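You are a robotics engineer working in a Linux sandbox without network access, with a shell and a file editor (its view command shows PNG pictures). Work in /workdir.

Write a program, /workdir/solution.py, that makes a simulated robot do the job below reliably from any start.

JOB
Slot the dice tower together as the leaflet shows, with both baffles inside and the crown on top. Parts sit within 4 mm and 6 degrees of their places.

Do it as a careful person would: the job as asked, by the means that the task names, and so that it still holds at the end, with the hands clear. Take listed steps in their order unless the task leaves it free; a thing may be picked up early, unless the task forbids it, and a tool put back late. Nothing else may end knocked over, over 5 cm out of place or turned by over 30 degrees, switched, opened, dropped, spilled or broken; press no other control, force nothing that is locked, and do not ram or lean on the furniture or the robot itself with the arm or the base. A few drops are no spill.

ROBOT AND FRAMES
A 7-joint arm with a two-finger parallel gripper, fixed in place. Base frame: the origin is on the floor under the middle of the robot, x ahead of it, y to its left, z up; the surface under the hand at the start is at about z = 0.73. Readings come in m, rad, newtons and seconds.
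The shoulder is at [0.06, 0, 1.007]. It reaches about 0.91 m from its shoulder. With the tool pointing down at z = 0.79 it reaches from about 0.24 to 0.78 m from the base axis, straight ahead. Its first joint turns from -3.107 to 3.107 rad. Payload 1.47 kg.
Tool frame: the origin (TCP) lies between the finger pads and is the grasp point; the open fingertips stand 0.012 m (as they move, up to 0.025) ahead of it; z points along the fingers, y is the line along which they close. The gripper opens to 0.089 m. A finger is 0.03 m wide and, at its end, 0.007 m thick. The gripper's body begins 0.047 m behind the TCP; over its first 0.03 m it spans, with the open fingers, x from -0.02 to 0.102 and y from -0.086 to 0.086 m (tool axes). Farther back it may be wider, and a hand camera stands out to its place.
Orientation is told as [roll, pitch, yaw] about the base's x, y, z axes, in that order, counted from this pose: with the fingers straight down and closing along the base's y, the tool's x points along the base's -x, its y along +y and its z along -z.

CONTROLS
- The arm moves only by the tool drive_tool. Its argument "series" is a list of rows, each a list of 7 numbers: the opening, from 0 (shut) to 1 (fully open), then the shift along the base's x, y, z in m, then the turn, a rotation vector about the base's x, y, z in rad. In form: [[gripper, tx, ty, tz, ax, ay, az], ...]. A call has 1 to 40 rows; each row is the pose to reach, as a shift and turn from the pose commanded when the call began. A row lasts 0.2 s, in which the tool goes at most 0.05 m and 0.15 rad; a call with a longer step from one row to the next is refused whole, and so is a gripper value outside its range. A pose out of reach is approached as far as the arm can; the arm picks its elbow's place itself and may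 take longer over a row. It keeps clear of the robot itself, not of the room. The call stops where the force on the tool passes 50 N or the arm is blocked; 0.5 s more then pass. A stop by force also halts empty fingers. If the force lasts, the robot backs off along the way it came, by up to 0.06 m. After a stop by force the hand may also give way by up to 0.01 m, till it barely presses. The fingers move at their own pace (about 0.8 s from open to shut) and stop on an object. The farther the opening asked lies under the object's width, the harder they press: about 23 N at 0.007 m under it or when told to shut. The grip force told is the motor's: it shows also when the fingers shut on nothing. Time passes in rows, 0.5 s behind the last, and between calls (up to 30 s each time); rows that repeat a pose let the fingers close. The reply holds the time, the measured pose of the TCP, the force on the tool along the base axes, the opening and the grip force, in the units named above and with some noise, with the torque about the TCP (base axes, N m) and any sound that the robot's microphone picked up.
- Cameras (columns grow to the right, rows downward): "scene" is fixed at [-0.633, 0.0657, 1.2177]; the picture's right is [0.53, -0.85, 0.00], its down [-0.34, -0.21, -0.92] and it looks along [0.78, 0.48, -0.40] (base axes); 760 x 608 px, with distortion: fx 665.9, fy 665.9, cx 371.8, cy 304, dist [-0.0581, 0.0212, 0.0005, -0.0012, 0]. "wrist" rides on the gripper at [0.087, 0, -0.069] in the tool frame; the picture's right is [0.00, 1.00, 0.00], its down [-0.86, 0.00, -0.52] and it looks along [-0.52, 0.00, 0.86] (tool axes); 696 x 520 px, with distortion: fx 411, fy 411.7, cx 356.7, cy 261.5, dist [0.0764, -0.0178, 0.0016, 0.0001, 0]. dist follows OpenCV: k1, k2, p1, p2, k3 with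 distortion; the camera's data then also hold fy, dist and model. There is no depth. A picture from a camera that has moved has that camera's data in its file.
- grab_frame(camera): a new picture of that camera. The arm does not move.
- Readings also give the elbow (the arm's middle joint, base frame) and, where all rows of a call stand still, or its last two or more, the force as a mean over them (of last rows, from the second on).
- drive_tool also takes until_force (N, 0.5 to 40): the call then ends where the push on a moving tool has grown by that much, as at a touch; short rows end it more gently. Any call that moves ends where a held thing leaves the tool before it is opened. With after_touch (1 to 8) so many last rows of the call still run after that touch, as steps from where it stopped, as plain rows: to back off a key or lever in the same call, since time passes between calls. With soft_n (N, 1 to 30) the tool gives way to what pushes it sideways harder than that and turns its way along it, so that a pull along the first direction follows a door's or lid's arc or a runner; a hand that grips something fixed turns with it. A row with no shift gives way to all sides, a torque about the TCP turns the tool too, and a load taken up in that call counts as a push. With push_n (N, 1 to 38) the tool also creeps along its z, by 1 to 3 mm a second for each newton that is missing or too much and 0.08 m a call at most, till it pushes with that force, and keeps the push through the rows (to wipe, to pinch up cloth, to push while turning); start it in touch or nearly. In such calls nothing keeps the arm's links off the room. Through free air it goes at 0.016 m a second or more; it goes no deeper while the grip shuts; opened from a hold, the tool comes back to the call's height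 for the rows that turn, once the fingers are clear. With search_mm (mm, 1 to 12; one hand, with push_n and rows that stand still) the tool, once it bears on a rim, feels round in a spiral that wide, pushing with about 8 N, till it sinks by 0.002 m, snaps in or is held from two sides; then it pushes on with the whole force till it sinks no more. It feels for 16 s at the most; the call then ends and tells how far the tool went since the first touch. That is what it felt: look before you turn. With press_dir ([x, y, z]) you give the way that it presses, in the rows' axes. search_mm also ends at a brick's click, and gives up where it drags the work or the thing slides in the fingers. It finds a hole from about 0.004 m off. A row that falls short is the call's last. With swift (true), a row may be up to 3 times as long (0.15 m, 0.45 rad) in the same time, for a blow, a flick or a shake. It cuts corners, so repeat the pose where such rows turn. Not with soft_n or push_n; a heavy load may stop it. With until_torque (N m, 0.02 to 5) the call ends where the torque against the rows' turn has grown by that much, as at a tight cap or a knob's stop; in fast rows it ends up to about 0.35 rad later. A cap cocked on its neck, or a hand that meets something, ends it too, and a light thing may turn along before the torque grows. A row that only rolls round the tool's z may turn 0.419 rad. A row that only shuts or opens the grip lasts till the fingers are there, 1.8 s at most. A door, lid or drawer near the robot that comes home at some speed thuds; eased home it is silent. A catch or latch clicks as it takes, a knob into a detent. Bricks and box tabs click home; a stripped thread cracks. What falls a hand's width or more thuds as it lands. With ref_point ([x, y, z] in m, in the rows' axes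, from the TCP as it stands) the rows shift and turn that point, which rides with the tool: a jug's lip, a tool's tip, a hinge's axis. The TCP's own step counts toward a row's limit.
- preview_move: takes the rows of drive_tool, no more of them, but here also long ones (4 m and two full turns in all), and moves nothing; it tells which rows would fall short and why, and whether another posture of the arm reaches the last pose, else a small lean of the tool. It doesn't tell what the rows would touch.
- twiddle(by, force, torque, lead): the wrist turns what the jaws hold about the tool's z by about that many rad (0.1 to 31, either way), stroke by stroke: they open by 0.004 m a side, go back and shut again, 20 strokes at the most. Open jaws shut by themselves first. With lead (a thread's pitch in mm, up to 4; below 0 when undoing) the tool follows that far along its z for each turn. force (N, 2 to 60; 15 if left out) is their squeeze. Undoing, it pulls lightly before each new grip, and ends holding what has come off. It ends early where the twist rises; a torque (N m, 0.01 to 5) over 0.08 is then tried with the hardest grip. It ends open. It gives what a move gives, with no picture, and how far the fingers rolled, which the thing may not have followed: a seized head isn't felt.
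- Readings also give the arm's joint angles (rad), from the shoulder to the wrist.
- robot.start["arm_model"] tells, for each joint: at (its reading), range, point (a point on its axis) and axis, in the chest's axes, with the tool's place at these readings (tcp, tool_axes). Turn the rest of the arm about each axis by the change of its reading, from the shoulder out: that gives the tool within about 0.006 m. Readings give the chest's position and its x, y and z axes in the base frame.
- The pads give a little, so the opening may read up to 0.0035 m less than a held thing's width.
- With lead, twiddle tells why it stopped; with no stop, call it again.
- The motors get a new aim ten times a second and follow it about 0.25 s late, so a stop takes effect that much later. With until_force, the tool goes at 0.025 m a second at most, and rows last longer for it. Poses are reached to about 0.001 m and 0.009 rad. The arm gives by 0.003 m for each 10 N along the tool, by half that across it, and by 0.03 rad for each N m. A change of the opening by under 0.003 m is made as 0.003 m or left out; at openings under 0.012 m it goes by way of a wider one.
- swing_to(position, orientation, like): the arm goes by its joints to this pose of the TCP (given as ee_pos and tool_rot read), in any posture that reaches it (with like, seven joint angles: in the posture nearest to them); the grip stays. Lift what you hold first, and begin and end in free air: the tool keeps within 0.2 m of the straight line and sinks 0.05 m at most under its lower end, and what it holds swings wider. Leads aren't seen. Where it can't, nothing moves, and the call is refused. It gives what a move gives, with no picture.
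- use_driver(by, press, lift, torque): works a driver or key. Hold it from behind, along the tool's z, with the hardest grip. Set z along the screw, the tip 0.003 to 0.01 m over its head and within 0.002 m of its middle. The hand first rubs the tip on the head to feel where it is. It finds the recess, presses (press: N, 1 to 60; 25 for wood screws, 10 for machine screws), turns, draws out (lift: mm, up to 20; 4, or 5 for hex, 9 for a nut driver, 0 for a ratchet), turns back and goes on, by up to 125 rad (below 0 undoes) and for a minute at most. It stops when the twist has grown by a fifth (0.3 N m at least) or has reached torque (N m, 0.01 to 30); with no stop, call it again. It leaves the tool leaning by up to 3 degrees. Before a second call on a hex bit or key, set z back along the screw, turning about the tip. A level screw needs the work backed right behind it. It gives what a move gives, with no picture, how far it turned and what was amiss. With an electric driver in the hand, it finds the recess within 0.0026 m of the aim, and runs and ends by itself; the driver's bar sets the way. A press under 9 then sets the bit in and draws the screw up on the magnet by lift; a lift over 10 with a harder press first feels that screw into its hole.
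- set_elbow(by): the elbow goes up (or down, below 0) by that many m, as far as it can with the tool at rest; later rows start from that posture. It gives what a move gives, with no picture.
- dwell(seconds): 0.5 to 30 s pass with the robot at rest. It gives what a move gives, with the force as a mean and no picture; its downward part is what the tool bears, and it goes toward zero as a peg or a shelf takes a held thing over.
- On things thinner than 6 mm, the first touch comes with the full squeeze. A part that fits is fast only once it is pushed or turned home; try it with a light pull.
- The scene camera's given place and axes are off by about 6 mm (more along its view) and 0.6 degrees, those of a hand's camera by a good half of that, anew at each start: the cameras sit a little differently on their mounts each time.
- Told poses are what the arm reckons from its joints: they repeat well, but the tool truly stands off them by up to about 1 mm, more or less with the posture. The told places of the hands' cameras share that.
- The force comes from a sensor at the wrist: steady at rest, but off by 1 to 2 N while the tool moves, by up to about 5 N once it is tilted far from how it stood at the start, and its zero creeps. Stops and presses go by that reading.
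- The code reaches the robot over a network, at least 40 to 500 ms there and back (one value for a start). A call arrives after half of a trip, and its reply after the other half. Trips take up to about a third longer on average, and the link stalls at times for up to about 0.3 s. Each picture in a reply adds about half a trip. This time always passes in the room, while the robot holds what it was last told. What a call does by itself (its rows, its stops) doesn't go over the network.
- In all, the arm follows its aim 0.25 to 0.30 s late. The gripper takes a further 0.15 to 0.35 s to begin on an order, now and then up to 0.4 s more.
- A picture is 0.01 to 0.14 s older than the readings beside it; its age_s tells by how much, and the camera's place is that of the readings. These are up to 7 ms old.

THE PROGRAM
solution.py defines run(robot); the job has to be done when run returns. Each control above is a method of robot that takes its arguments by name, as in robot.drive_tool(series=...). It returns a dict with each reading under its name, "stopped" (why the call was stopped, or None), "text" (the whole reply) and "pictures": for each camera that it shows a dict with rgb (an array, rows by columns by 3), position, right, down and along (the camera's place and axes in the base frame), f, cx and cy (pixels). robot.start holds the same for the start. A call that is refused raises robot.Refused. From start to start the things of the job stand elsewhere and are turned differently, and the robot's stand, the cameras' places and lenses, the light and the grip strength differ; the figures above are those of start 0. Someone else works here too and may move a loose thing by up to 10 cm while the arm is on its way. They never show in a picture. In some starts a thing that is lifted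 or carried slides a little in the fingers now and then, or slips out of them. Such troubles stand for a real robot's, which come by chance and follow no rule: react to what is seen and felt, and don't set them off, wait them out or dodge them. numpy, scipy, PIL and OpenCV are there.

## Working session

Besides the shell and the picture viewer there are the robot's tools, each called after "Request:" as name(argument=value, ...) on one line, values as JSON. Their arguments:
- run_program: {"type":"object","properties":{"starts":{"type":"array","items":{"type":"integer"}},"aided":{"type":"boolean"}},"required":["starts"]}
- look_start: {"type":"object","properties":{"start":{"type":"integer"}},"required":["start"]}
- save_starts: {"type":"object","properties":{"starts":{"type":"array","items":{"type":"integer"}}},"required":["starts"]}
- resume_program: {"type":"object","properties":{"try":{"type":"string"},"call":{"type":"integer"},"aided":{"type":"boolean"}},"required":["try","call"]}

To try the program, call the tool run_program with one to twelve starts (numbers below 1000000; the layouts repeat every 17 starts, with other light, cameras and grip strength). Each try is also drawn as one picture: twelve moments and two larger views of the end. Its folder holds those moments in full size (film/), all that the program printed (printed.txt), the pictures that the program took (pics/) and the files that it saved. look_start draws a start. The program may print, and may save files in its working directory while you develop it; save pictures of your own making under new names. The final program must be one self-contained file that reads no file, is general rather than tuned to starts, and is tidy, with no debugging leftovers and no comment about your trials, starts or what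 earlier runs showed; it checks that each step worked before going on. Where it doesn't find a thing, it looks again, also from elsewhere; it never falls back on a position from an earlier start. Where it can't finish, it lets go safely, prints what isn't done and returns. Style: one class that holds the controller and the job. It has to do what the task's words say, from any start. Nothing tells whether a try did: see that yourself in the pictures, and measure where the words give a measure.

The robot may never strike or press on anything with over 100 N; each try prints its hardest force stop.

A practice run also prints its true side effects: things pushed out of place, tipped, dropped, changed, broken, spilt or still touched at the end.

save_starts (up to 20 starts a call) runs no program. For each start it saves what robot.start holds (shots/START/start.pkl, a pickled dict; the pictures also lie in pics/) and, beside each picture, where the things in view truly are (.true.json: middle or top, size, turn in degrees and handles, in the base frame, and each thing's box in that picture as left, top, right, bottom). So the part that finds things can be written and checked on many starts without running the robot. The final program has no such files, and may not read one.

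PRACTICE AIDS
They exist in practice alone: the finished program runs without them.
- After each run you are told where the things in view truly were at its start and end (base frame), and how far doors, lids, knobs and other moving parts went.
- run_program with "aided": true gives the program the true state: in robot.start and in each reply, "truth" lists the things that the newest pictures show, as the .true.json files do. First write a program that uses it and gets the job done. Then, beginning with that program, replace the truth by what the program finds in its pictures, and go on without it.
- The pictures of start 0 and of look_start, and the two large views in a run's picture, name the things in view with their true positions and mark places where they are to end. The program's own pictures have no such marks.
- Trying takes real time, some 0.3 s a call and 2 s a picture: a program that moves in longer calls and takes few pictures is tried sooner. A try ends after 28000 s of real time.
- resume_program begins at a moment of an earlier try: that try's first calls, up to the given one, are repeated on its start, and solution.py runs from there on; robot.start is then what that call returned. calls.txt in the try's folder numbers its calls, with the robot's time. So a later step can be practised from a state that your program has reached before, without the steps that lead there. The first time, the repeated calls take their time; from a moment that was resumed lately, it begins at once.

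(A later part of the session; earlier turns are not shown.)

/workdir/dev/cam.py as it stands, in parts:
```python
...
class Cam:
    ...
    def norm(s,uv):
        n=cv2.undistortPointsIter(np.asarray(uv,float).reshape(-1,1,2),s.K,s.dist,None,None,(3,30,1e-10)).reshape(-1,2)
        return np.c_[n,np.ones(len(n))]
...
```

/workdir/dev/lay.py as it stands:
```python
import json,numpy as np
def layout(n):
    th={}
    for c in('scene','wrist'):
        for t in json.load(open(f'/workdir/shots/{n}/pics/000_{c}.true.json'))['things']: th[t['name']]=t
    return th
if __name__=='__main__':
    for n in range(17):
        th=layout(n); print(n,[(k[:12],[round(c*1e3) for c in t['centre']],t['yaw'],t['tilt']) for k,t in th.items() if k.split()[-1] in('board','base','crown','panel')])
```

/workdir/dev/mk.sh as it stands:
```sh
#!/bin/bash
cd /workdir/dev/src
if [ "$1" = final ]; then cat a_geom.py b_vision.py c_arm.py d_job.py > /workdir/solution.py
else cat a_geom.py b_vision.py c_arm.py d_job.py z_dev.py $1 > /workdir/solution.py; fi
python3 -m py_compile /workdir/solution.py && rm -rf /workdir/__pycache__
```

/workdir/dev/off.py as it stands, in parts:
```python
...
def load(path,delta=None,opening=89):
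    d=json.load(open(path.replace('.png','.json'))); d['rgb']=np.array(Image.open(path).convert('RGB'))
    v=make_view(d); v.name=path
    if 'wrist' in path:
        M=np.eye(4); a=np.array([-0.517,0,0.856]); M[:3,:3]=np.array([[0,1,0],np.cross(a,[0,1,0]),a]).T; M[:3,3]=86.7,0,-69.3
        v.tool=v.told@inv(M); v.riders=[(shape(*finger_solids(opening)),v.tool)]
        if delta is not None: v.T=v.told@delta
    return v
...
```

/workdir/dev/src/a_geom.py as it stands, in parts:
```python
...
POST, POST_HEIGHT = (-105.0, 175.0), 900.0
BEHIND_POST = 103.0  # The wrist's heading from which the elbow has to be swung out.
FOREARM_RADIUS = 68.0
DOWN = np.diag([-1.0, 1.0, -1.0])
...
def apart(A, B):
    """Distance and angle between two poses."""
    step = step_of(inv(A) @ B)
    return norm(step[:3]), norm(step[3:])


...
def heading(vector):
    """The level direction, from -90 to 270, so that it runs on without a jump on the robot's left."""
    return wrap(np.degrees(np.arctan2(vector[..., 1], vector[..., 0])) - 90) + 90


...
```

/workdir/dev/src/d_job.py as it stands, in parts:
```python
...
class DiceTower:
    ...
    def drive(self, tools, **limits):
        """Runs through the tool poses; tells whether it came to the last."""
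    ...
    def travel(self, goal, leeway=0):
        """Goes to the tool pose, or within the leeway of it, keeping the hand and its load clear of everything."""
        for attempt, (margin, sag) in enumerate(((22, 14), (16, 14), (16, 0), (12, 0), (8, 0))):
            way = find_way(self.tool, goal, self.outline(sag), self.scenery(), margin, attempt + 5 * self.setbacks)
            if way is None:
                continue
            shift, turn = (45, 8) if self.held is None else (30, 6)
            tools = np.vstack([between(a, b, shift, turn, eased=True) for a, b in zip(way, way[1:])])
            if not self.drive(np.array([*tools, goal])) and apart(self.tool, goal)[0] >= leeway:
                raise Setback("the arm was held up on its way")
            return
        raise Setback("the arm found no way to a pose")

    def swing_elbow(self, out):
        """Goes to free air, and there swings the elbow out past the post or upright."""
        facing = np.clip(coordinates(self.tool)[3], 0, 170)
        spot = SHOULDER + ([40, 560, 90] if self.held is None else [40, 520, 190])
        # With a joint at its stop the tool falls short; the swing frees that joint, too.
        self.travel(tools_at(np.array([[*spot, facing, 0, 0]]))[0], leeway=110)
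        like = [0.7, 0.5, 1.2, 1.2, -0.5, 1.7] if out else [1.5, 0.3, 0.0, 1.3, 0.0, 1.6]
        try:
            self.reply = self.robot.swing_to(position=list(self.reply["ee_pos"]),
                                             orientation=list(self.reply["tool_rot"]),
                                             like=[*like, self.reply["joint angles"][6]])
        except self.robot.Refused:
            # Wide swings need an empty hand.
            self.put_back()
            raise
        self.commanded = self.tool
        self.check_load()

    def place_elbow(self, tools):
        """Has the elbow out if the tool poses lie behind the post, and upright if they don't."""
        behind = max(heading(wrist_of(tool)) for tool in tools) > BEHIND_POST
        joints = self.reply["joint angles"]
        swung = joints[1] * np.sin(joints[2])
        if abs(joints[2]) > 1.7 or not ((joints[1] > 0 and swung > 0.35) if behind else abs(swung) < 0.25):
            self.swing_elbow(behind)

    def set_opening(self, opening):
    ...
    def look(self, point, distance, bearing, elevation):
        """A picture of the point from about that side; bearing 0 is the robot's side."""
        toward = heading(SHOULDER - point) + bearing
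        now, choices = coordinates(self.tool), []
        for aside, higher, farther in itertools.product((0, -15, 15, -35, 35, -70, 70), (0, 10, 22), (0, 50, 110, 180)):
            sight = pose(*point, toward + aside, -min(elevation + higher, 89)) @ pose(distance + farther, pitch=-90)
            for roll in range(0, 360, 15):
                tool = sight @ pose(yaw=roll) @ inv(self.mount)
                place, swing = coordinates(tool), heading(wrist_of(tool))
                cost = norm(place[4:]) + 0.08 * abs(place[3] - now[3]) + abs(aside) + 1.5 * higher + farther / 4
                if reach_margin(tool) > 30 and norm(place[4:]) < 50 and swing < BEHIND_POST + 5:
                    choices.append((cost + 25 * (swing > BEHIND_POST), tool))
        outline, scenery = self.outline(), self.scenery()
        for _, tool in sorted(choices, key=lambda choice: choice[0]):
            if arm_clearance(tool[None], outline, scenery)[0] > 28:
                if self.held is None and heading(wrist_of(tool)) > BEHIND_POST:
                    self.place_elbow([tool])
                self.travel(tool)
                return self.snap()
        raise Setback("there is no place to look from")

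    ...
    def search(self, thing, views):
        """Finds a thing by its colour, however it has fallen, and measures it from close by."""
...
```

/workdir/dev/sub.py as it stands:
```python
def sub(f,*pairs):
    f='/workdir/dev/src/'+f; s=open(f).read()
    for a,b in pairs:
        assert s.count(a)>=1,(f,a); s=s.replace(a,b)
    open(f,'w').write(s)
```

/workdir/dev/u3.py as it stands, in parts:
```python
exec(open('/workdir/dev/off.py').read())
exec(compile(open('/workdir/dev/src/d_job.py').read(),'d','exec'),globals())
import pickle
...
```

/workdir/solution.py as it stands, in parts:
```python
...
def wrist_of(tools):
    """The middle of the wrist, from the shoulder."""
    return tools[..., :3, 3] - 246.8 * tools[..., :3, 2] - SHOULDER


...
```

```bash
cd /workdir/dev; python3 - <<'E'
from sub import sub
sub('d_job.py',
('''            if not self.drive(np.array([*tools, goal])) and apart(self.tool, goal)[0] >= leeway:
''','''            if not self.drive(np.array([*tools, goal])) and (np.abs(self.tool - goal)[:3, 3] >= leeway).any():
'''),
('leeway=110)','leeway=(110, 110, 40))'))
E
cat > u10.py <<'E'
import pickle,glob,re,json,sys,numpy as np
from scipy.spatial.transform import Rotation as R
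st=pickle.load(open('/workdir/shots/0/start.pkl','rb')); am=st['arm_model']
def first(d):
    if isinstance(d,dict):
        if 'tcp' in d: return d
        for v in d.values():
            r=first(v)
            if r: return r
am=first(am); J=am['joints'] if 'joints' in am else None
if J is None: print(am); sys.exit()
def fk(q):
    P=np.array([j['point'] for j in J]+[am['tcp']],float); A=np.array([j['axis'] for j in J],float)
    for i in range(7):
        r=R.from_rotvec(A[i]/np.linalg.norm(A[i])*(q[i]-J[i]['at'])); P[i+1:]=r.apply(P[i+1:]-P[i])+P[i]
        if i<6: A[i+1:]=r.apply(A[i+1:])
    return P*1e3+[0,0,1007]
rows=[]
for run in sorted(sum([glob.glob(f'/workdir/runs/{p}_*') for p in sys.argv[1:]],[])):
    fn=''; ns=0
    for l in open(run+'/log.txt'):
        if l.startswith('>'): fn=l.split()[1]
        if 'SETBACK' in l: ns+=1
        m=re.search(r' J\[(.*?)\] sw(-?\d+)',l)
        if m:
            q=[float(x) for x in m.group(1).split()]; P=fk(q); e,w=P[3],P[5]
            pts=e+np.linspace(0,1,12)[:,None]*(w-e); d=np.linalg.norm(pts[:,:2]-[-105,175],axis=1).min()
            rows.append((d,run.split('/')[-1],fn,ns,l.split()[0],q[:4],int(m.group(2)),round(np.degrees(np.arctan2(w[1],w[0]-60))),'BLOCKED' if 'body' in l else ''))
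rows.sort(key=lambda r:r[0])
for r in rows[:32]: print('%.0f'%r[0],*r[1:])
print(len(rows))
E
python3 u10.py 035 038 039
```

```text
{'at': [2.01551, -0.13265, 0.01379, 1.78757, 0.00175, 1.48685, -1.11212], 'range': [[-3.05433, 3.05433], [-2.02458, 2.05949], [-3.05433, 3.05433], [-0.05236, 3.15905], [-3.05433, 3.05433], [-1.65806, 3.10669], [-3.05433, 3.05433]], 'point': [[0.06, 0.0, 0.0], [0.06, 0.0, 0.0], [0.0767, -0.035, 0.2904], [0.0536, 0.0117, 0.2974], [-0.1004, 0.3235, 0.3458], [-0.1004, 0.3235, 0.3458], [-0.134, 0.3917, 0.2488]], 'axis': [[0.0, 0.0, 1.0], [-0.9027, -0.4302, 0.0], [0.0569, -0.1193, 0.9912], [-0.8967, -0.4426, -0.0018], [-0.4409, 0.8936, -0.0841], [-0.8968, -0.4424, 0.0], [0.0001, -0.0002, -1.0]], 'slides': [False, False, False, False, False, False, False], 'tcp': [-0.134, 0.3916, 0.099], 'tool_axes': [[-1.0, 0.0004, -0.0001], [0.0004, 1.0, -0.0002], [0.0001, -0.0002, -1.0]]}
```

```bash
cd /workdir/dev; sed -i "s/^am=first(am); J=.*/am=first(am); J=[dict(point=p,axis=a,at=t) for p,a,t in zip(am['point'],am['axis'],am['at'])]/" u10.py; python3 u10.py 035 038 039 | cut -c1-140
```

```text
58 035_start80 survey 11 #680 [1.0, -0.3, 0.8, 1.9] -59 114 
63 039_start81 survey 3 #356 [0.9, -0.2, 1.0, 2.2] -45 114 BLOCKED
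63 039_start81 put_back 4 #357 [0.9, -0.2, 1.0, 2.2] -45 114 
69 035_start80 survey 3 #313 [1.0, -0.4, 0.7, 2.0] -79 110 
69 035_start80 survey 6 #449 [1.0, -0.4, 0.7, 2.0] -80 110 
69 035_start80 survey 9 #591 [1.0, -0.4, 0.7, 2.0] -79 110 
69 035_start80 survey 12 #724 [1.0, -0.4, 0.7, 2.0] -82 110 
75 035_start74 survey 0 #1 [1.7, 0.3, 0.5, 1.5] 33 120 
75 038_start74 survey 0 #1 [1.7, 0.3, 0.5, 1.5] 33 120 
76 039_start84 survey 6 #396 [2.4, 0.3, -0.6, 1.8] -42 108 
76 035_start80 survey 0 #8 [0.9, -0.5, 0.7, 2.1] -96 107 
79 035_start81 survey 0 #1 [1.8, 0.0, 0.2, 1.8] 2 115 
79 039_start81 survey 0 #1 [1.8, 0.0, 0.2, 1.8] 2 115 
79 035_start73 survey 0 #8 [0.9, -0.3, 0.8, 1.9] -61 108 
79 035_start80 survey 8 #544 [0.9, -0.3, 0.8, 1.9] -62 108 
79 035_start81 survey 3 #327 [0.9, -0.3, 0.8, 1.9] -64 108 
81 038_start84 take 0 #23 [2.2, 0.4, -0.4, 1.9] -40 106 
81 038_start84 take 0 #25 [2.2, 0.4, -0.4, 1.9] -40 106 
81 039_start84 take 0 #23 [2.2, 0.4, -0.4, 1.9] -40 106 
81 039_start84 take 0 #25 [2.2, 0.4, -0.4, 1.9] -41 106 
81 039_start84 put_back 2 #231 [0.5, 0.2, 1.7, 2.0] 48 120 
81 035_start81 survey 1 #276 [0.8, -0.4, 0.8, 2.0] -81 105 BLOCKED
81 035_start81 put_back 2 #277 [0.8, -0.4, 0.8, 2.0] -81 105 
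82 039_start84 survey 4 #324 [2.3, 0.4, -0.6, 1.8] -48 103 
82 035_start81 put_back 2 #278 [0.9, -0.4, 0.7, 1.9] -88 106 
85 035_start80 survey 2 #269 [1.0, -0.3, 0.7, 1.9] -59 107 
85 035_start80 survey 5 #405 [1.0, -0.3, 0.7, 1.9] -59 107 
87 039_start81 put_back 4 #358 [0.9, -0.3, 0.8, 2.1] -68 105 
87 039_start84 survey 6 #392 [2.2, 0.4, -0.5, 1.4] -31 105 
88 038_start73 let_go 3 #385 [1.3, 0.7, 0.8, 2.5] 164 122 
90 038_start76 examine 3 #283 [2.2, 0.4, -0.5, 1.7] -37 103 
91 038_start82 examine 7 #473 [2.2, 0.4, -0.5, 1.8] -42 102 
7431
```

```bash
cd /workdir/dev; python3 - <<'E'
from sub import sub
sub('d_job.py',
('''        behind = max(heading(wrist_of(tool)) for tool in tools) > BEHIND_POST
        joints = self.reply["joint angles"]
        swung = joints[1] * np.sin(joints[2])
        if abs(joints[2]) > 1.7 or not ((joints[1] > 0 and swung > 0.35) if behind else abs(swung) < 0.25):
            self.swing_elbow(behind)
''','''        farthest = max(heading(wrist_of(tool)) for tool in tools)
        tilt, twist = self.reply["joint angles"][1:3]
        swung = tilt * np.sin(twist)
        out = tilt > 0 and swung > 0.35
        # A twisted upper arm takes the elbow sideways as soon as it tilts.
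        upright = abs(swung) < 0.25 and (farthest < NEAR_POST or abs(twist) < 0.45)
        if abs(twist) > 1.7 or not (out if farthest > BEHIND_POST else upright):
            self.swing_elbow(farthest > BEHIND_POST)
'''),
('''                if self.held is None and heading(wrist_of(tool)) > BEHIND_POST:
''','''                if self.held is None and heading(wrist_of(tool)) > NEAR_POST:
'''))
sub('a_geom.py',('''BEHIND_POST = 103.0  # The wrist's heading from which the elbow has to be swung out.
''','''NEAR_POST, BEHIND_POST = 88.0, 103.0  # The wrist's headings from which the elbow has to be upright, and swung out.
'''))
E
export OMP_NUM_THREADS=1; (timeout 300 python3 mock.py 12 > /tmp/m0.txt 2>&1 &); timeout 300 python3 mock.py 13; sleep 20; cat /tmp/m0.txt; ./mk.sh; grep -c DROPS ../solution.py
```

```text
13 ok base [0, 55, 0] -> [15, 25, 180] crown [3, -139, 26]  leans 0/52/50 24/-19/30 32/-7/30 0/3/30 0/3/30 8/-22/30 0/-24/30 0/35/45 rows 2446 calls 183 pics 58 reach 11 cpu 41
0
```

```bash
cat /tmp/m0.txt; pgrep -fa mock.py
```

```text
12 ok base [0, 55, 0] -> [15, 55, 180] crown [-22, -135, 141]  leans 0/52/50 0/-24/30 16/-15/30 0/3/30 0/3/30 8/-22/30 8/-22/30 0/35/45 rows 2436 calls 185 pics 58 reach 9 cpu 62
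```

Request:
run_program(starts=[97,98,100,101,107,108])

```text
start 97: the program ran to its end; ended at 773 s after 276 calls; force stops 0; side effects: none; picture: runs/040_start97/film.png
truly, at the start (base frame, m): dice tower base middle [0.031, 0.626, 0.772], turned -3.0 degrees; slotted side wall middle [-0.183, 0.661, 0.844], turned -3.0 degrees; slotted side wall middle [0.247, 0.641, 0.844], turned -3.0 degrees; yellow baffle middle [-0.191, 0.479, 0.76], turned -3.0 degrees; yellow baffle middle [0.238, 0.459, 0.76], turned -3.0 degrees; blue end panel middle [-0.186, 0.591, 0.832], turned -3.0 degrees; red end panel middle [0.243, 0.571, 0.806], turned -3.0 degrees; tower crown middle [-0.001, 0.437, 0.755], turned 138.0 degrees; red mailer left front ear middle [0.512, 0.411, 0.731], turned to -0.0 degrees (shut 90.0, open 0.0); red mailer left inner wall middle [0.426, 0.502, 0.731], turned to 0.0 degrees (shut 90.0, open 0.0); red mailer left wall top middle [0.463, 0.502, 0.731], turned to 0.0 degrees (shut 90.0, open 0.0); red mailer left outer wall middle [0.501, 0.502, 0.731], turned to -0.0 degrees (shut 90.0, open 0.0); red mailer front wall middle [0.633, 0.41, 0.731], turned to 0.0 degrees (shut 90.0, open 0.0); red mailer left back ear middle [0.512, 0.594, 0.731], turned to 0.0 degrees (shut 90.0, open 0.0); red mailer middle [0.633, 0.503, 0.731], turned 0.0 degrees
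truly, at the end (base frame, m): dice tower base middle [0.047, 0.611, 0.772], turned 178.0 degrees; slotted side wall middle [0.101, 0.57, 0.856], turned 178.0 degrees; slotted side wall middle [0.104, 0.648, 0.856], turned 178.0 degrees; yellow baffle middle [0.091, 0.61, 0.839], turned 178.0 degrees; yellow baffle middle [0.115, 0.608, 0.887], turned 178.0 degrees; blue end panel middle [0.138, 0.607, 0.867], turned -2.0 degrees; red end panel middle [0.068, 0.61, 0.893], turned 178.0 degrees; tower crown middle [0.103, 0.61, 0.964], turned 177.0 degrees; green felt board middle [0.028, 0.571, 0.742], turned -3.0 degrees; dice tower leaflet middle [0.045, 0.9, 0.863], turned 4.0 degrees; blue card deck middle [0.408, 0.68, 0.739], turned 4.0 degrees; red mailer left inner wall middle [0.426, 0.502, 0.731], turned to 0.0 degrees (shut 90.0, open 0.0)
truly, parts that move: red mailer left front ear turns from 90 (shut) to 0 (open) degrees: -0 at the start, -0 to -0 on the way, -0 at the end; red mailer left inner wall turns from 90 (shut) to 0 (open) degrees: 0 at the start, 0 to 0 on the way, 0 at the end; red mailer left wall top turns from 90 (shut) to 0 (open) degrees: 0 at the start, 0 to 0 on the way, 0 at the end; red mailer left outer wall turns from 90 (shut) to 0 (open) degrees: -0 at the start, -0 to -0 on the way, -0 at the end; red mailer front wall turns from 90 (shut) to 0 (open) degrees: 0 at the start, 0 to 0 on the way, 0 at the end; red mailer left back ear turns from 90 (shut) to 0 (open) degrees: 0 at the start, 0 to 0 on the way, 0 at the end; red mailer left lid wing turns from 90 (shut) to 0 (open) degrees: 0 at the start, 0 to 0 on the way, 0 at the end; red mailer back wall turns from 90 (shut) to 0 (open) degrees: -0 at the start, -0 to -0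 on the way, -0 at the end
The dice tower is complete.
cpu 89 calls 276 pics 87

start 98: the program ran to its end; ended at 1240 s after 402 calls; force stops 0; side effects: none; picture: runs/040_start98/film.png
truly, at the start (base frame, m): dice tower base middle [0.008, 0.65, 0.772], turned 0.0 degrees; slotted side wall middle [-0.207, 0.675, 0.844], turned 0.0 degrees; slotted side wall middle [0.223, 0.675, 0.844], turned 0.0 degrees; yellow baffle middle [-0.207, 0.493, 0.76], turned 0.0 degrees; yellow baffle middle [0.223, 0.493, 0.76], turned 0.0 degrees; blue end panel middle [-0.207, 0.605, 0.832], turned 0.0 degrees; red end panel middle [0.223, 0.605, 0.806], turned 0.0 degrees; tower crown middle [0.011, 0.456, 0.755], turned 26.0 degrees; green felt board middle [0.008, 0.595, 0.742], turned 0.0 degrees
truly, at the end (base frame, m): dice tower base middle [0.024, 0.619, 0.772], turned -180.0 degrees; slotted side wall middle [0.08, 0.58, 0.856], turned -179.0 degrees; slotted side wall middle [0.079, 0.659, 0.856], turned -179.0 degrees; yellow baffle middle [0.067, 0.62, 0.839], turned -180.0 degrees; yellow baffle middle [0.091, 0.619, 0.887], turned -179.0 degrees; blue end panel middle [0.114, 0.619, 0.867], turned 0.0 degrees; red end panel middle [0.044, 0.618, 0.893], turned -179.0 degrees; tower crown middle [0.079, 0.62, 0.964], turned -180.0 degrees; green felt board middle [0.008, 0.595, 0.742], turned 0.0 degrees; blue card deck middle [0.408, 0.68, 0.739], turned 4.0 degrees; dice tower leaflet middle [-0.045, 0.9, 0.863], turned 3.0 degrees
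truly, parts that move: red mailer left inner wall turns from 90 (shut) to 0 (open) degrees: 0 at the start, 0 to 0 on the way, 0 at the end; red mailer left wall top turns from 90 (shut) to 0 (open) degrees: 0 at the start, 0 to 0 on the way, 0 at the end; red mailer left lid wing turns from 90 (shut) to 0 (open) degrees: 0 at the start, 0 to 0 on the way, 0 at the end; red mailer left outer wall turns from 90 (shut) to 0 (open) degrees: -0 at the start, -0 to -0 on the way, -0 at the end
Setback: the blue end panel slipped out of the fingers
The dice tower is complete.
cpu 163 calls 402 pics 125

start 100: the program ran to its end; ended at 1037 s after 387 calls; force stops 0; side effects: none; picture: runs/040_start100/film.png
truly, at the start (base frame, m): dice tower base middle [0.05, 0.501, 0.772], turned -168.0 degrees; slotted side wall middle [-0.158, 0.539, 0.844], turned -1.0 degrees; slotted side wall middle [0.272, 0.531, 0.844], turned -1.0 degrees; yellow baffle middle [-0.161, 0.357, 0.76], turned -1.0 degrees; yellow baffle middle [0.269, 0.349, 0.76], turned -1.0 degrees; blue end panel middle [-0.159, 0.469, 0.832], turned -1.0 degrees; red end panel middle [0.271, 0.461, 0.806], turned -1.0 degrees; tower crown middle [0.114, 0.326, 0.755], turned 49.0 degrees; green felt board middle [0.056, 0.455, 0.742], turned -1.0 degrees; dice tower leaflet middle [0.118, 0.794, 0.863], turned -1.0 degrees
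truly, at the end (base frame, m): dice tower base middle [0.072, 0.524, 0.772], turned 165.0 degrees; slotted side wall middle [0.115, 0.472, 0.856], turned 164.0 degrees; slotted side wall middle [0.136, 0.548, 0.856], turned 164.0 degrees; yellow baffle middle [0.114, 0.513, 0.839], turned 165.0 degrees; yellow baffle middle [0.137, 0.507, 0.887], turned 165.0 degrees; blue end panel middle [0.159, 0.5, 0.867], turned 165.0 degrees; red end panel middle [0.092, 0.518, 0.893], turned 165.0 degrees; tower crown middle [0.126, 0.51, 0.964], turned -15.0 degrees; dice tower leaflet middle [0.118, 0.794, 0.863], turned -1.0 degrees; green felt board middle [0.056, 0.455, 0.742], turned -1.0 degrees; blue card deck middle [0.458, 0.58, 0.739], turned 4.0 degrees; red mailer left inner wall middle [0.477, 0.402, 0.731], turned to 0.0 degrees (shut 90.0, open 0.0)
truly, parts that move: red mailer left inner wall turns from 90 (shut) to 0 (open) degrees: 0 at the start, 0 to 0 on the way, 0 at the end; red mailer left wall top turns from 90 (shut) to 0 (open) degrees: 0 at the start, 0 to 0 on the way, 0 at the end; red mailer left back ear turns from 90 (shut) to 0 (open) degrees: 0 at the start, 0 to 0 on the way, 0 at the end; red mailer left outer wall turns from 90 (shut) to 0 (open) degrees: -0 at the start, -0 to -0 on the way, -0 at the end; red mailer left lid wing turns from 90 (shut) to 0 (open) degrees: 0 at the start, 0 to 0 on the way, 0 at the end; red mailer back wall turns from 90 (shut) to 0 (open) degrees: -0 at the start, -0 to -0 on the way, -0 at the end; red mailer left front ear turns from 90 (shut) to 0 (open) degrees: -0 at the start, -0 to -0 on the way, -0 at the end
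Setback: the red end panel slipped out of the fingers
The dice tower is complete.
cpu 164 calls 387 pics 119

start 101: the program ran to its end; ended at 932 s after 344 calls; force stops 0; side effects: none; picture: runs/040_start101/film.png
truly, at the start (base frame, m): dice tower base middle [0.013, 0.531, 0.772], turned 0.0 degrees; slotted side wall middle [-0.202, 0.555, 0.844], turned 0.0 degrees; slotted side wall middle [0.228, 0.556, 0.844], turned 0.0 degrees; yellow baffle middle [-0.202, 0.373, 0.76], turned 0.0 degrees; yellow baffle middle [0.228, 0.374, 0.76], turned 0.0 degrees; blue end panel middle [-0.202, 0.485, 0.832], turned 0.0 degrees; red end panel middle [0.228, 0.486, 0.806], turned 0.0 degrees; tower crown middle [-0.033, 0.395, 0.755], turned -96.0 degrees; green felt board middle [0.013, 0.476, 0.742], turned 0.0 degrees; dice tower leaflet middle [0.018, 0.786, 0.863], turned 2.0 degrees
truly, at the end (base frame, m): dice tower base middle [0.033, 0.547, 0.772], turned 166.0 degrees; slotted side wall middle [0.077, 0.496, 0.856], turned 166.0 degrees; slotted side wall middle [0.096, 0.572, 0.856], turned 166.0 degrees; yellow baffle middle [0.075, 0.537, 0.839], turned 166.0 degrees; yellow baffle middle [0.098, 0.53, 0.887], turned 166.0 degrees; blue end panel middle [0.12, 0.525, 0.867], turned 166.0 degrees; red end panel middle [0.052, 0.542, 0.893], turned 166.0 degrees; tower crown middle [0.087, 0.535, 0.964], turned -14.0 degrees; dice tower leaflet middle [0.018, 0.786, 0.863], turned 2.0 degrees; green felt board middle [0.013, 0.476, 0.742], turned 0.0 degrees
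truly, parts that move: red mailer left inner wall turns from 90 (shut) to 0 (open) degrees: 0 at the start, 0 to 0 on the way, 0 at the end; red mailer left wall top turns from 90 (shut) to 0 (open) degrees: 0 at the start, 0 to 0 on the way, 0 at the end; red mailer left outer wall turns from 90 (shut) to 0 (open) degrees: -0 at the start, -0 to -0 on the way, -0 at the end; red mailer left back ear turns from 90 (shut) to 0 (open) degrees: 0 at the start, 0 to 0 on the way, 0 at the end; red mailer left lid wing turns from 90 (shut) to 0 (open) degrees: 0 at the start, 0 to 0 on the way, 0 at the end; red mailer left front ear turns from 90 (shut) to 0 (open) degrees: -0 at the start, -0 to -0 on the way, -0 at the end
Setback: the base isn't where it was
The dice tower is complete.
cpu 132 calls 344 pics 105

start 107: the program ran to its end; ended at 758 s after 273 calls; force stops 0; side effects: none; picture: runs/040_start107/film.png
truly, at the start (base frame, m): dice tower base middle [0.057, 0.637, 0.772], turned 0.0 degrees; slotted side wall middle [-0.159, 0.661, 0.844], turned 0.0 degrees; slotted side wall middle [0.271, 0.664, 0.844], turned 0.0 degrees; yellow baffle middle [-0.157, 0.479, 0.76], turned 0.0 degrees; yellow baffle middle [0.273, 0.482, 0.76], turned 0.0 degrees; blue end panel middle [-0.158, 0.591, 0.832], turned 0.0 degrees; red end panel middle [0.272, 0.594, 0.806], turned 0.0 degrees; tower crown middle [0.019, 0.482, 0.755], turned 86.0 degrees; red mailer left inner wall middle [0.427, 0.502, 0.731], turned to 0.0 degrees (shut 90.0, open 0.0); green felt board middle [0.057, 0.582, 0.742], turned 0.0 degrees; red mailer left wall top middle [0.463, 0.502, 0.731], turned to 0.0 degrees (shut 90.0, open 0.0); red mailer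 left front ear middle [0.512, 0.411, 0.731], turned to -0.0 degrees (shut 90.0, open 0.0); red mailer left outer wall middle [0.501, 0.502, 0.731], turned to -0.0 degrees (shut 90.0, open 0.0)
truly, at the end (base frame, m): dice tower base middle [0.075, 0.607, 0.772], turned 166.0 degrees; slotted side wall middle [0.119, 0.556, 0.856], turned 166.0 degrees; slotted side wall middle [0.138, 0.632, 0.856], turned 166.0 degrees; yellow baffle middle [0.117, 0.596, 0.839], turned -14.0 degrees; yellow baffle middle [0.14, 0.591, 0.887], turned 166.0 degrees; blue end panel middle [0.163, 0.585, 0.867], turned -14.0 degrees; red end panel middle [0.095, 0.602, 0.893], turned 166.0 degrees; tower crown middle [0.129, 0.594, 0.964], turned 166.0 degrees; green felt board middle [0.057, 0.582, 0.742], turned 0.0 degrees; blue card deck middle [0.408, 0.68, 0.739], turned 4.0 degrees; red mailer left inner wall middle [0.427, 0.502, 0.731], turned to 0.0 degrees (shut 90.0, open 0.0); red mailer left wall top middle [0.463, 0.502, 0.731], turned to 0.0 degrees (shut 90.0, open 0.0); red mailer left back ear middle [0.512, 0.594, 0.731], turned to 0.0 degrees (shut 90.0, open 0.0); red mailer left outer wall middle [0.501, 0.502, 0.731], turned to -0.0 degrees (shut 90.0, open 0.0); red mailer left lid wing middle [0.521, 0.687, 0.731], turned to 0.0 degrees (shut 90.0, open 0.0); dice tower leaflet middle [-0.015, 0.898, 0.863], turned 2.0 degrees
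truly, parts that move: red mailer left inner wall turns from 90 (shut) to 0 (open) degrees: 0 at the start, 0 to 0 on the way, 0 at the end; red mailer left wall top turns from 90 (shut) to 0 (open) degrees: 0 at the start, 0 to 0 on the way, 0 at the end; red mailer left front ear turns from 90 (shut) to 0 (open) degrees: -0 at the start, -0 to -0 on the way, -0 at the end; red mailer left outer wall turns from 90 (shut) to 0 (open) degrees: -0 at the start, -0 to -0 on the way, -0 at the end; red mailer left back ear turns from 90 (shut) to 0 (open) degrees: 0 at the start, 0 to 0 on the way, 0 at the end; red mailer left lid wing turns from 90 (shut) to 0 (open) degrees: 0 at the start, 0 to 0 on the way, 0 at the end
The dice tower is complete.
cpu 79 calls 273 pics 87

start 108: the program ran to its end; ended at 767 s after 304 calls; force stops 0; side effects: none; picture: runs/040_start108/film.png
truly, at the start (base frame, m): dice tower base middle [0.053, 0.621, 0.772], turned 166.0 degrees; slotted side wall middle [-0.144, 0.616, 0.844], turned 0.0 degrees; slotted side wall middle [0.286, 0.619, 0.844], turned 0.0 degrees; yellow baffle middle [-0.142, 0.434, 0.76], turned 0.0 degrees; yellow baffle middle [0.288, 0.437, 0.76], turned 0.0 degrees; blue end panel middle [-0.143, 0.546, 0.832], turned 0.0 degrees; red end panel middle [0.287, 0.549, 0.806], turned 0.0 degrees; tower crown middle [0.146, 0.355, 0.755], turned 134.0 degrees; red mailer left inner wall middle [0.477, 0.452, 0.731], turned to 0.0 degrees (shut 90.0, open 0.0); red mailer left front ear middle [0.562, 0.361, 0.731], turned to -0.0 degrees (shut 90.0, open 0.0); red mailer left wall top middle [0.513, 0.452, 0.731], turned to 0.0 degrees (shut 90.0, open 0.0); red mailer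 left outer wall middle [0.551, 0.452, 0.731], turned to -0.0 degrees (shut 90.0, open 0.0); red mailer left back ear middle [0.562, 0.544, 0.731], turned to 0.0 degrees (shut 90.0, open 0.0); red mailer front wall middle [0.683, 0.359, 0.731], turned to 0.0 degrees (shut 90.0, open 0.0); blue card deck middle [0.458, 0.63, 0.739], turned 4.0 degrees; red mailer middle [0.683, 0.452, 0.731], turned 0.0 degrees
truly, at the end (base frame, m): dice tower base middle [0.068, 0.592, 0.772], turned 166.0 degrees; slotted side wall middle [0.112, 0.542, 0.856], turned 166.0 degrees; slotted side wall middle [0.131, 0.617, 0.856], turned 166.0 degrees; yellow baffle middle [0.109, 0.582, 0.839], turned 166.0 degrees; yellow baffle middle [0.133, 0.577, 0.887], turned 166.0 degrees; blue end panel middle [0.155, 0.571, 0.867], turned 166.0 degrees; red end panel middle [0.087, 0.588, 0.893], turned 166.0 degrees; tower crown middle [0.121, 0.578, 0.964], turned 166.0 degrees; green felt board middle [0.072, 0.537, 0.742], turned 0.0 degrees; dice tower leaflet middle [0.13, 0.849, 0.863], turned -3.0 degrees; blue card deck middle [0.458, 0.63, 0.739], turned 4.0 degrees
truly, parts that move: red mailer left inner wall turns from 90 (shut) to 0 (open) degrees: 0 at the start, 0 to 0 on the way, 0 at the end; red mailer left front ear turns from 90 (shut) to 0 (open) degrees: -0 at the start, -0 to -0 on the way, -0 at the end; red mailer left wall top turns from 90 (shut) to 0 (open) degrees: 0 at the start, 0 to 0 on the way, 0 at the end; red mailer left outer wall turns from 90 (shut) to 0 (open) degrees: -0 at the start, -0 to -0 on the way, -0 at the end; red mailer left back ear turns from 90 (shut) to 0 (open) degrees: 0 at the start, 0 to 0 on the way, 0 at the end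; red mailer front wall turns from 90 (shut) to 0 (open) degrees: 0 at the start, 0 to 0 on the way, 0 at the end; red mailer left lid wing turns from 90 (shut) to 0 (open) degrees: 0 at the start, 0 to 0 on the way, 0 at the end
The dice tower is complete.
cpu 90 calls 304 pics 93
```

```bash
cd /workdir/dev; python3 u10.py 040 | head -14 | cut -c1-140; python3 br.py 040 | cut -c1-520; grep -c swing_to ../runs/040*/log.txt
```

```text
74 040_start101 survey 0 #1 [1.3, 0.1, 0.8, 1.8] 16 118 
78 040_start100 take 0 #164 [0.7, 0.3, 1.5, 2.4] 99 122 
94 040_start98 survey 0 #1 [1.7, 0.2, 0.3, 1.7] 12 112 
100 040_start100 take 1 #334 [1.2, -0.0, 0.7, 1.9] -3 109 
100 040_start98 examine 1 #230 [2.0, 0.6, -0.4, 1.4] -34 99 
100 040_start100 straighten 0 #229 [-0.9, -0.5, 2.1, 1.2] -70 91 
100 040_start98 survey 1 #221 [1.9, -0.1, -0.0, 2.2] 0 109 
100 040_start101 take 1 #185 [1.0, 0.5, 1.3, 2.2] 118 123 
101 040_start100 take 0 #162 [0.6, 0.3, 1.5, 2.4] 98 116 
102 040_start98 align 0 #111 [2.0, 0.5, -0.3, 1.6] -23 102 
102 040_start98 let_go 0 #112 [2.0, 0.5, -0.3, 1.6] -23 102 
102 040_start98 take 1 #275 [2.0, 0.5, -0.3, 2.8] -41 95 
102 040_start98 take 1 #277 [2.0, 0.5, -0.3, 2.7] -41 96 
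104 040_start101 take 1 #192 [0.7, 0.2, 1.4, 2.0] 45 114 
040_start100 SURVEY SET_DOWN |firsid |secsid slide(0,-30,-0°) SET_DOWN slide(-0,-8,-0°) slide(0,-4,-0°) |uppbaf slide(0,-13,-0°) SET_DOWN |lowbaf slide(0,-5,1°) slide(0,-14,-0°) |bluend off:second[0.8,3.0,-0.6] STRAIGHTENsecsid |redend !!the red end panel slipped out of the fingers!! PUT_BACK SURVEY SEARCHredend |redend RETRIEVEredend slide(-0,-1,-3°) SET_DOWN stop[50] weak:fit433 align second=0.36 weak:fit443 align second=0.45 |cro END 7 max 1.8 t1037
040_start101 SURVEY weak:fit0 find_board board=0.37 weak:fit1 find_board board=0.49 weak:fit57 approach base=0.16 !!the base isn't where it was!! PUT_BACK SURVEY slide(-2,-5,4°) SET_DOWN |firsid slide(-0,-22,-0°) SET_DOWN |secsid |uppbaf |lowbaf off:first[0.5,-5.6,0.6] STRAIGHTENfirsid off:second[0.6,2.7,0.8] |bluend weak:fit325 align second=0.40 off:first[0.1,-4.4,1.1] off:upper[-0.1,-1.8,2.7] STRAIGHTENfirsid |redend |cro slide(0,-7,-1°) END 7 max 2.0 t932
040_start107 SURVEY slide(-3,-7,5°) SET_DOWN |firsid |secsid slide(1,-7,1°) |uppbaf slide(-0,-4,-1°) |lowbaf |bluend weak:fit250 align second=0.47 |redend |cro END 7 max 2.2 t758
040_start108 SURVEY SET_DOWN |firsid off:first[1.0,4.3,0.3] STRAIGHTENfirsid off:first[0.5,4.7,0.3] |secsid off:first[0.5,4.5,0.4] STRAIGHTENfirsid |uppbaf |lowbaf lowshare53 |bluend weak:fit257 align second=0.48 |redend off:first[0.6,-2.6,-0.2] |cro END 7 max 1.8 t766
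040_start97 SURVEY SET_DOWN |firsid |secsid |uppbaf |lowbaf |bluend |redend weak:fit296 align second=0.47 off:first[0.3,-2.6,-0.5] |cro END 7 max 2.0 t772
040_start98 SURVEY slide(-3,-5,4°) SET_DOWN |firsid |secsid slide(-0,-4,1°) stop[-5] stop[-4] |uppbaf slide(-0,-5,-1°) |lowbaf off:first[0.3,-2.8,-0.0] off:second[0.1,3.0,-0.3] |bluend !!the blue end panel slipped out of the fingers!! PUT_BACK SURVEY SEARCHbluend off:first[-0.2,-5.2,0.3] STRAIGHTENfirsid |bluend RETRIEVEbluend SET_DOWN weak:fit389 align second=0.48 off:first[0.0,-3.9,0.8] STRAIGHTENfirsid off:second[0.5,2.8,1.8] |redend weak:fit442 align second=0.42 off:first[0.2,-3.7,0.8] STRAIGHTENfirsid off:seco
../runs/040_start100/log.txt:8
../runs/040_start101/log.txt:9
../runs/040_start107/log.txt:5
../runs/040_start108/log.txt:6
../runs/040_start97/log.txt:7
../runs/040_start98/log.txt:6
```

```bash
cd /workdir/dev; ./mk.sh final; rm -rf src_041; cp -r src src_041; cp ../solution.py solution_041.py; wc -l ../solution.py; awk 'length>120' ../solution.py | wc -l; grep -n "open(\|pickle\|truth\|sleep\|DROP\|print(\|^class \|^import \|^from " ../solution.py; python3 -m pyflakes ../solution.py 2>&1 | head; diff solution_036.py ../solution.py | grep -c '^[<>]'; grep -n "#" ../solution.py | cut -c1-150
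```

```text
1582 ../solution.py
0
6:import contextlib
7:import functools
8:import itertools
9:from types import SimpleNamespace
11:import cv2
12:import numpy as np
13:from numpy.linalg import inv, norm
14:from scipy.optimize import least_squares
15:from scipy.sparse.csgraph import dijkstra
16:from scipy.spatial.transform import Rotation
698:class Setback(Exception):
702:class DiceTower:
1566:                print("Setback:", setback)
1578:        print("Not done: " + "; ".join(faults) if faults else "The dice tower is complete.")
python3.13: No module named pyflakes
102
21:NEAR_POST, BEHIND_POST = 88.0, 103.0  # The wrist's headings from which the elbow has to be upright, and swung out.
31:# Chroma as it differs from that of the racks, and the range of brightness as a share of theirs.
36:# ---------------------------------------------------------------- geometry
169:# ---------------------------------------------------------------- the things of the job
170:# A plate's frame lies in the middle of its top edge, with y across its thickness and z up.
241:# ---------------------------------------------------------------- vision
549:# ---------------------------------------------------------------- the arm's reach and ways
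574:    # The straighter the arm, the less it can bend round the post.
696:# ---------------------------------------------------------------- the job
772:    # ---- moving
785:            # The commanded pose is only known by reckoning, so it is kept drawn toward the measured one.
822:        # With a joint at its stop the tool falls short; the swing frees that joint, too.
830:            # Wide swings need an empty hand.
842:        # A twisted upper arm takes the elbow sideways as soon as it tilts.
851:    # ---- looking
904:        # Each survey looks from other places than the one before.
1055:    # ---- choosing grips and places
1091:        if thing.kind == "wall":  # It is wider than the fingers open.
1114:        # A baffle bridges the walls with its length, a panel with its height; the edge to be gripped juts out.
1163:            # A grip that has come to nothing twice gives way to others.
1192:                # A stretched arm can't bend its elbow round the post.
1212:    # ---- taking and setting
1423:            # A panel keeps a little away from the baffles' ends while it passes them.
1425:        # The crown draws the walls upright over the base.
1465:        # Of two like parts, the one nearer to where it goes in is taken.
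```

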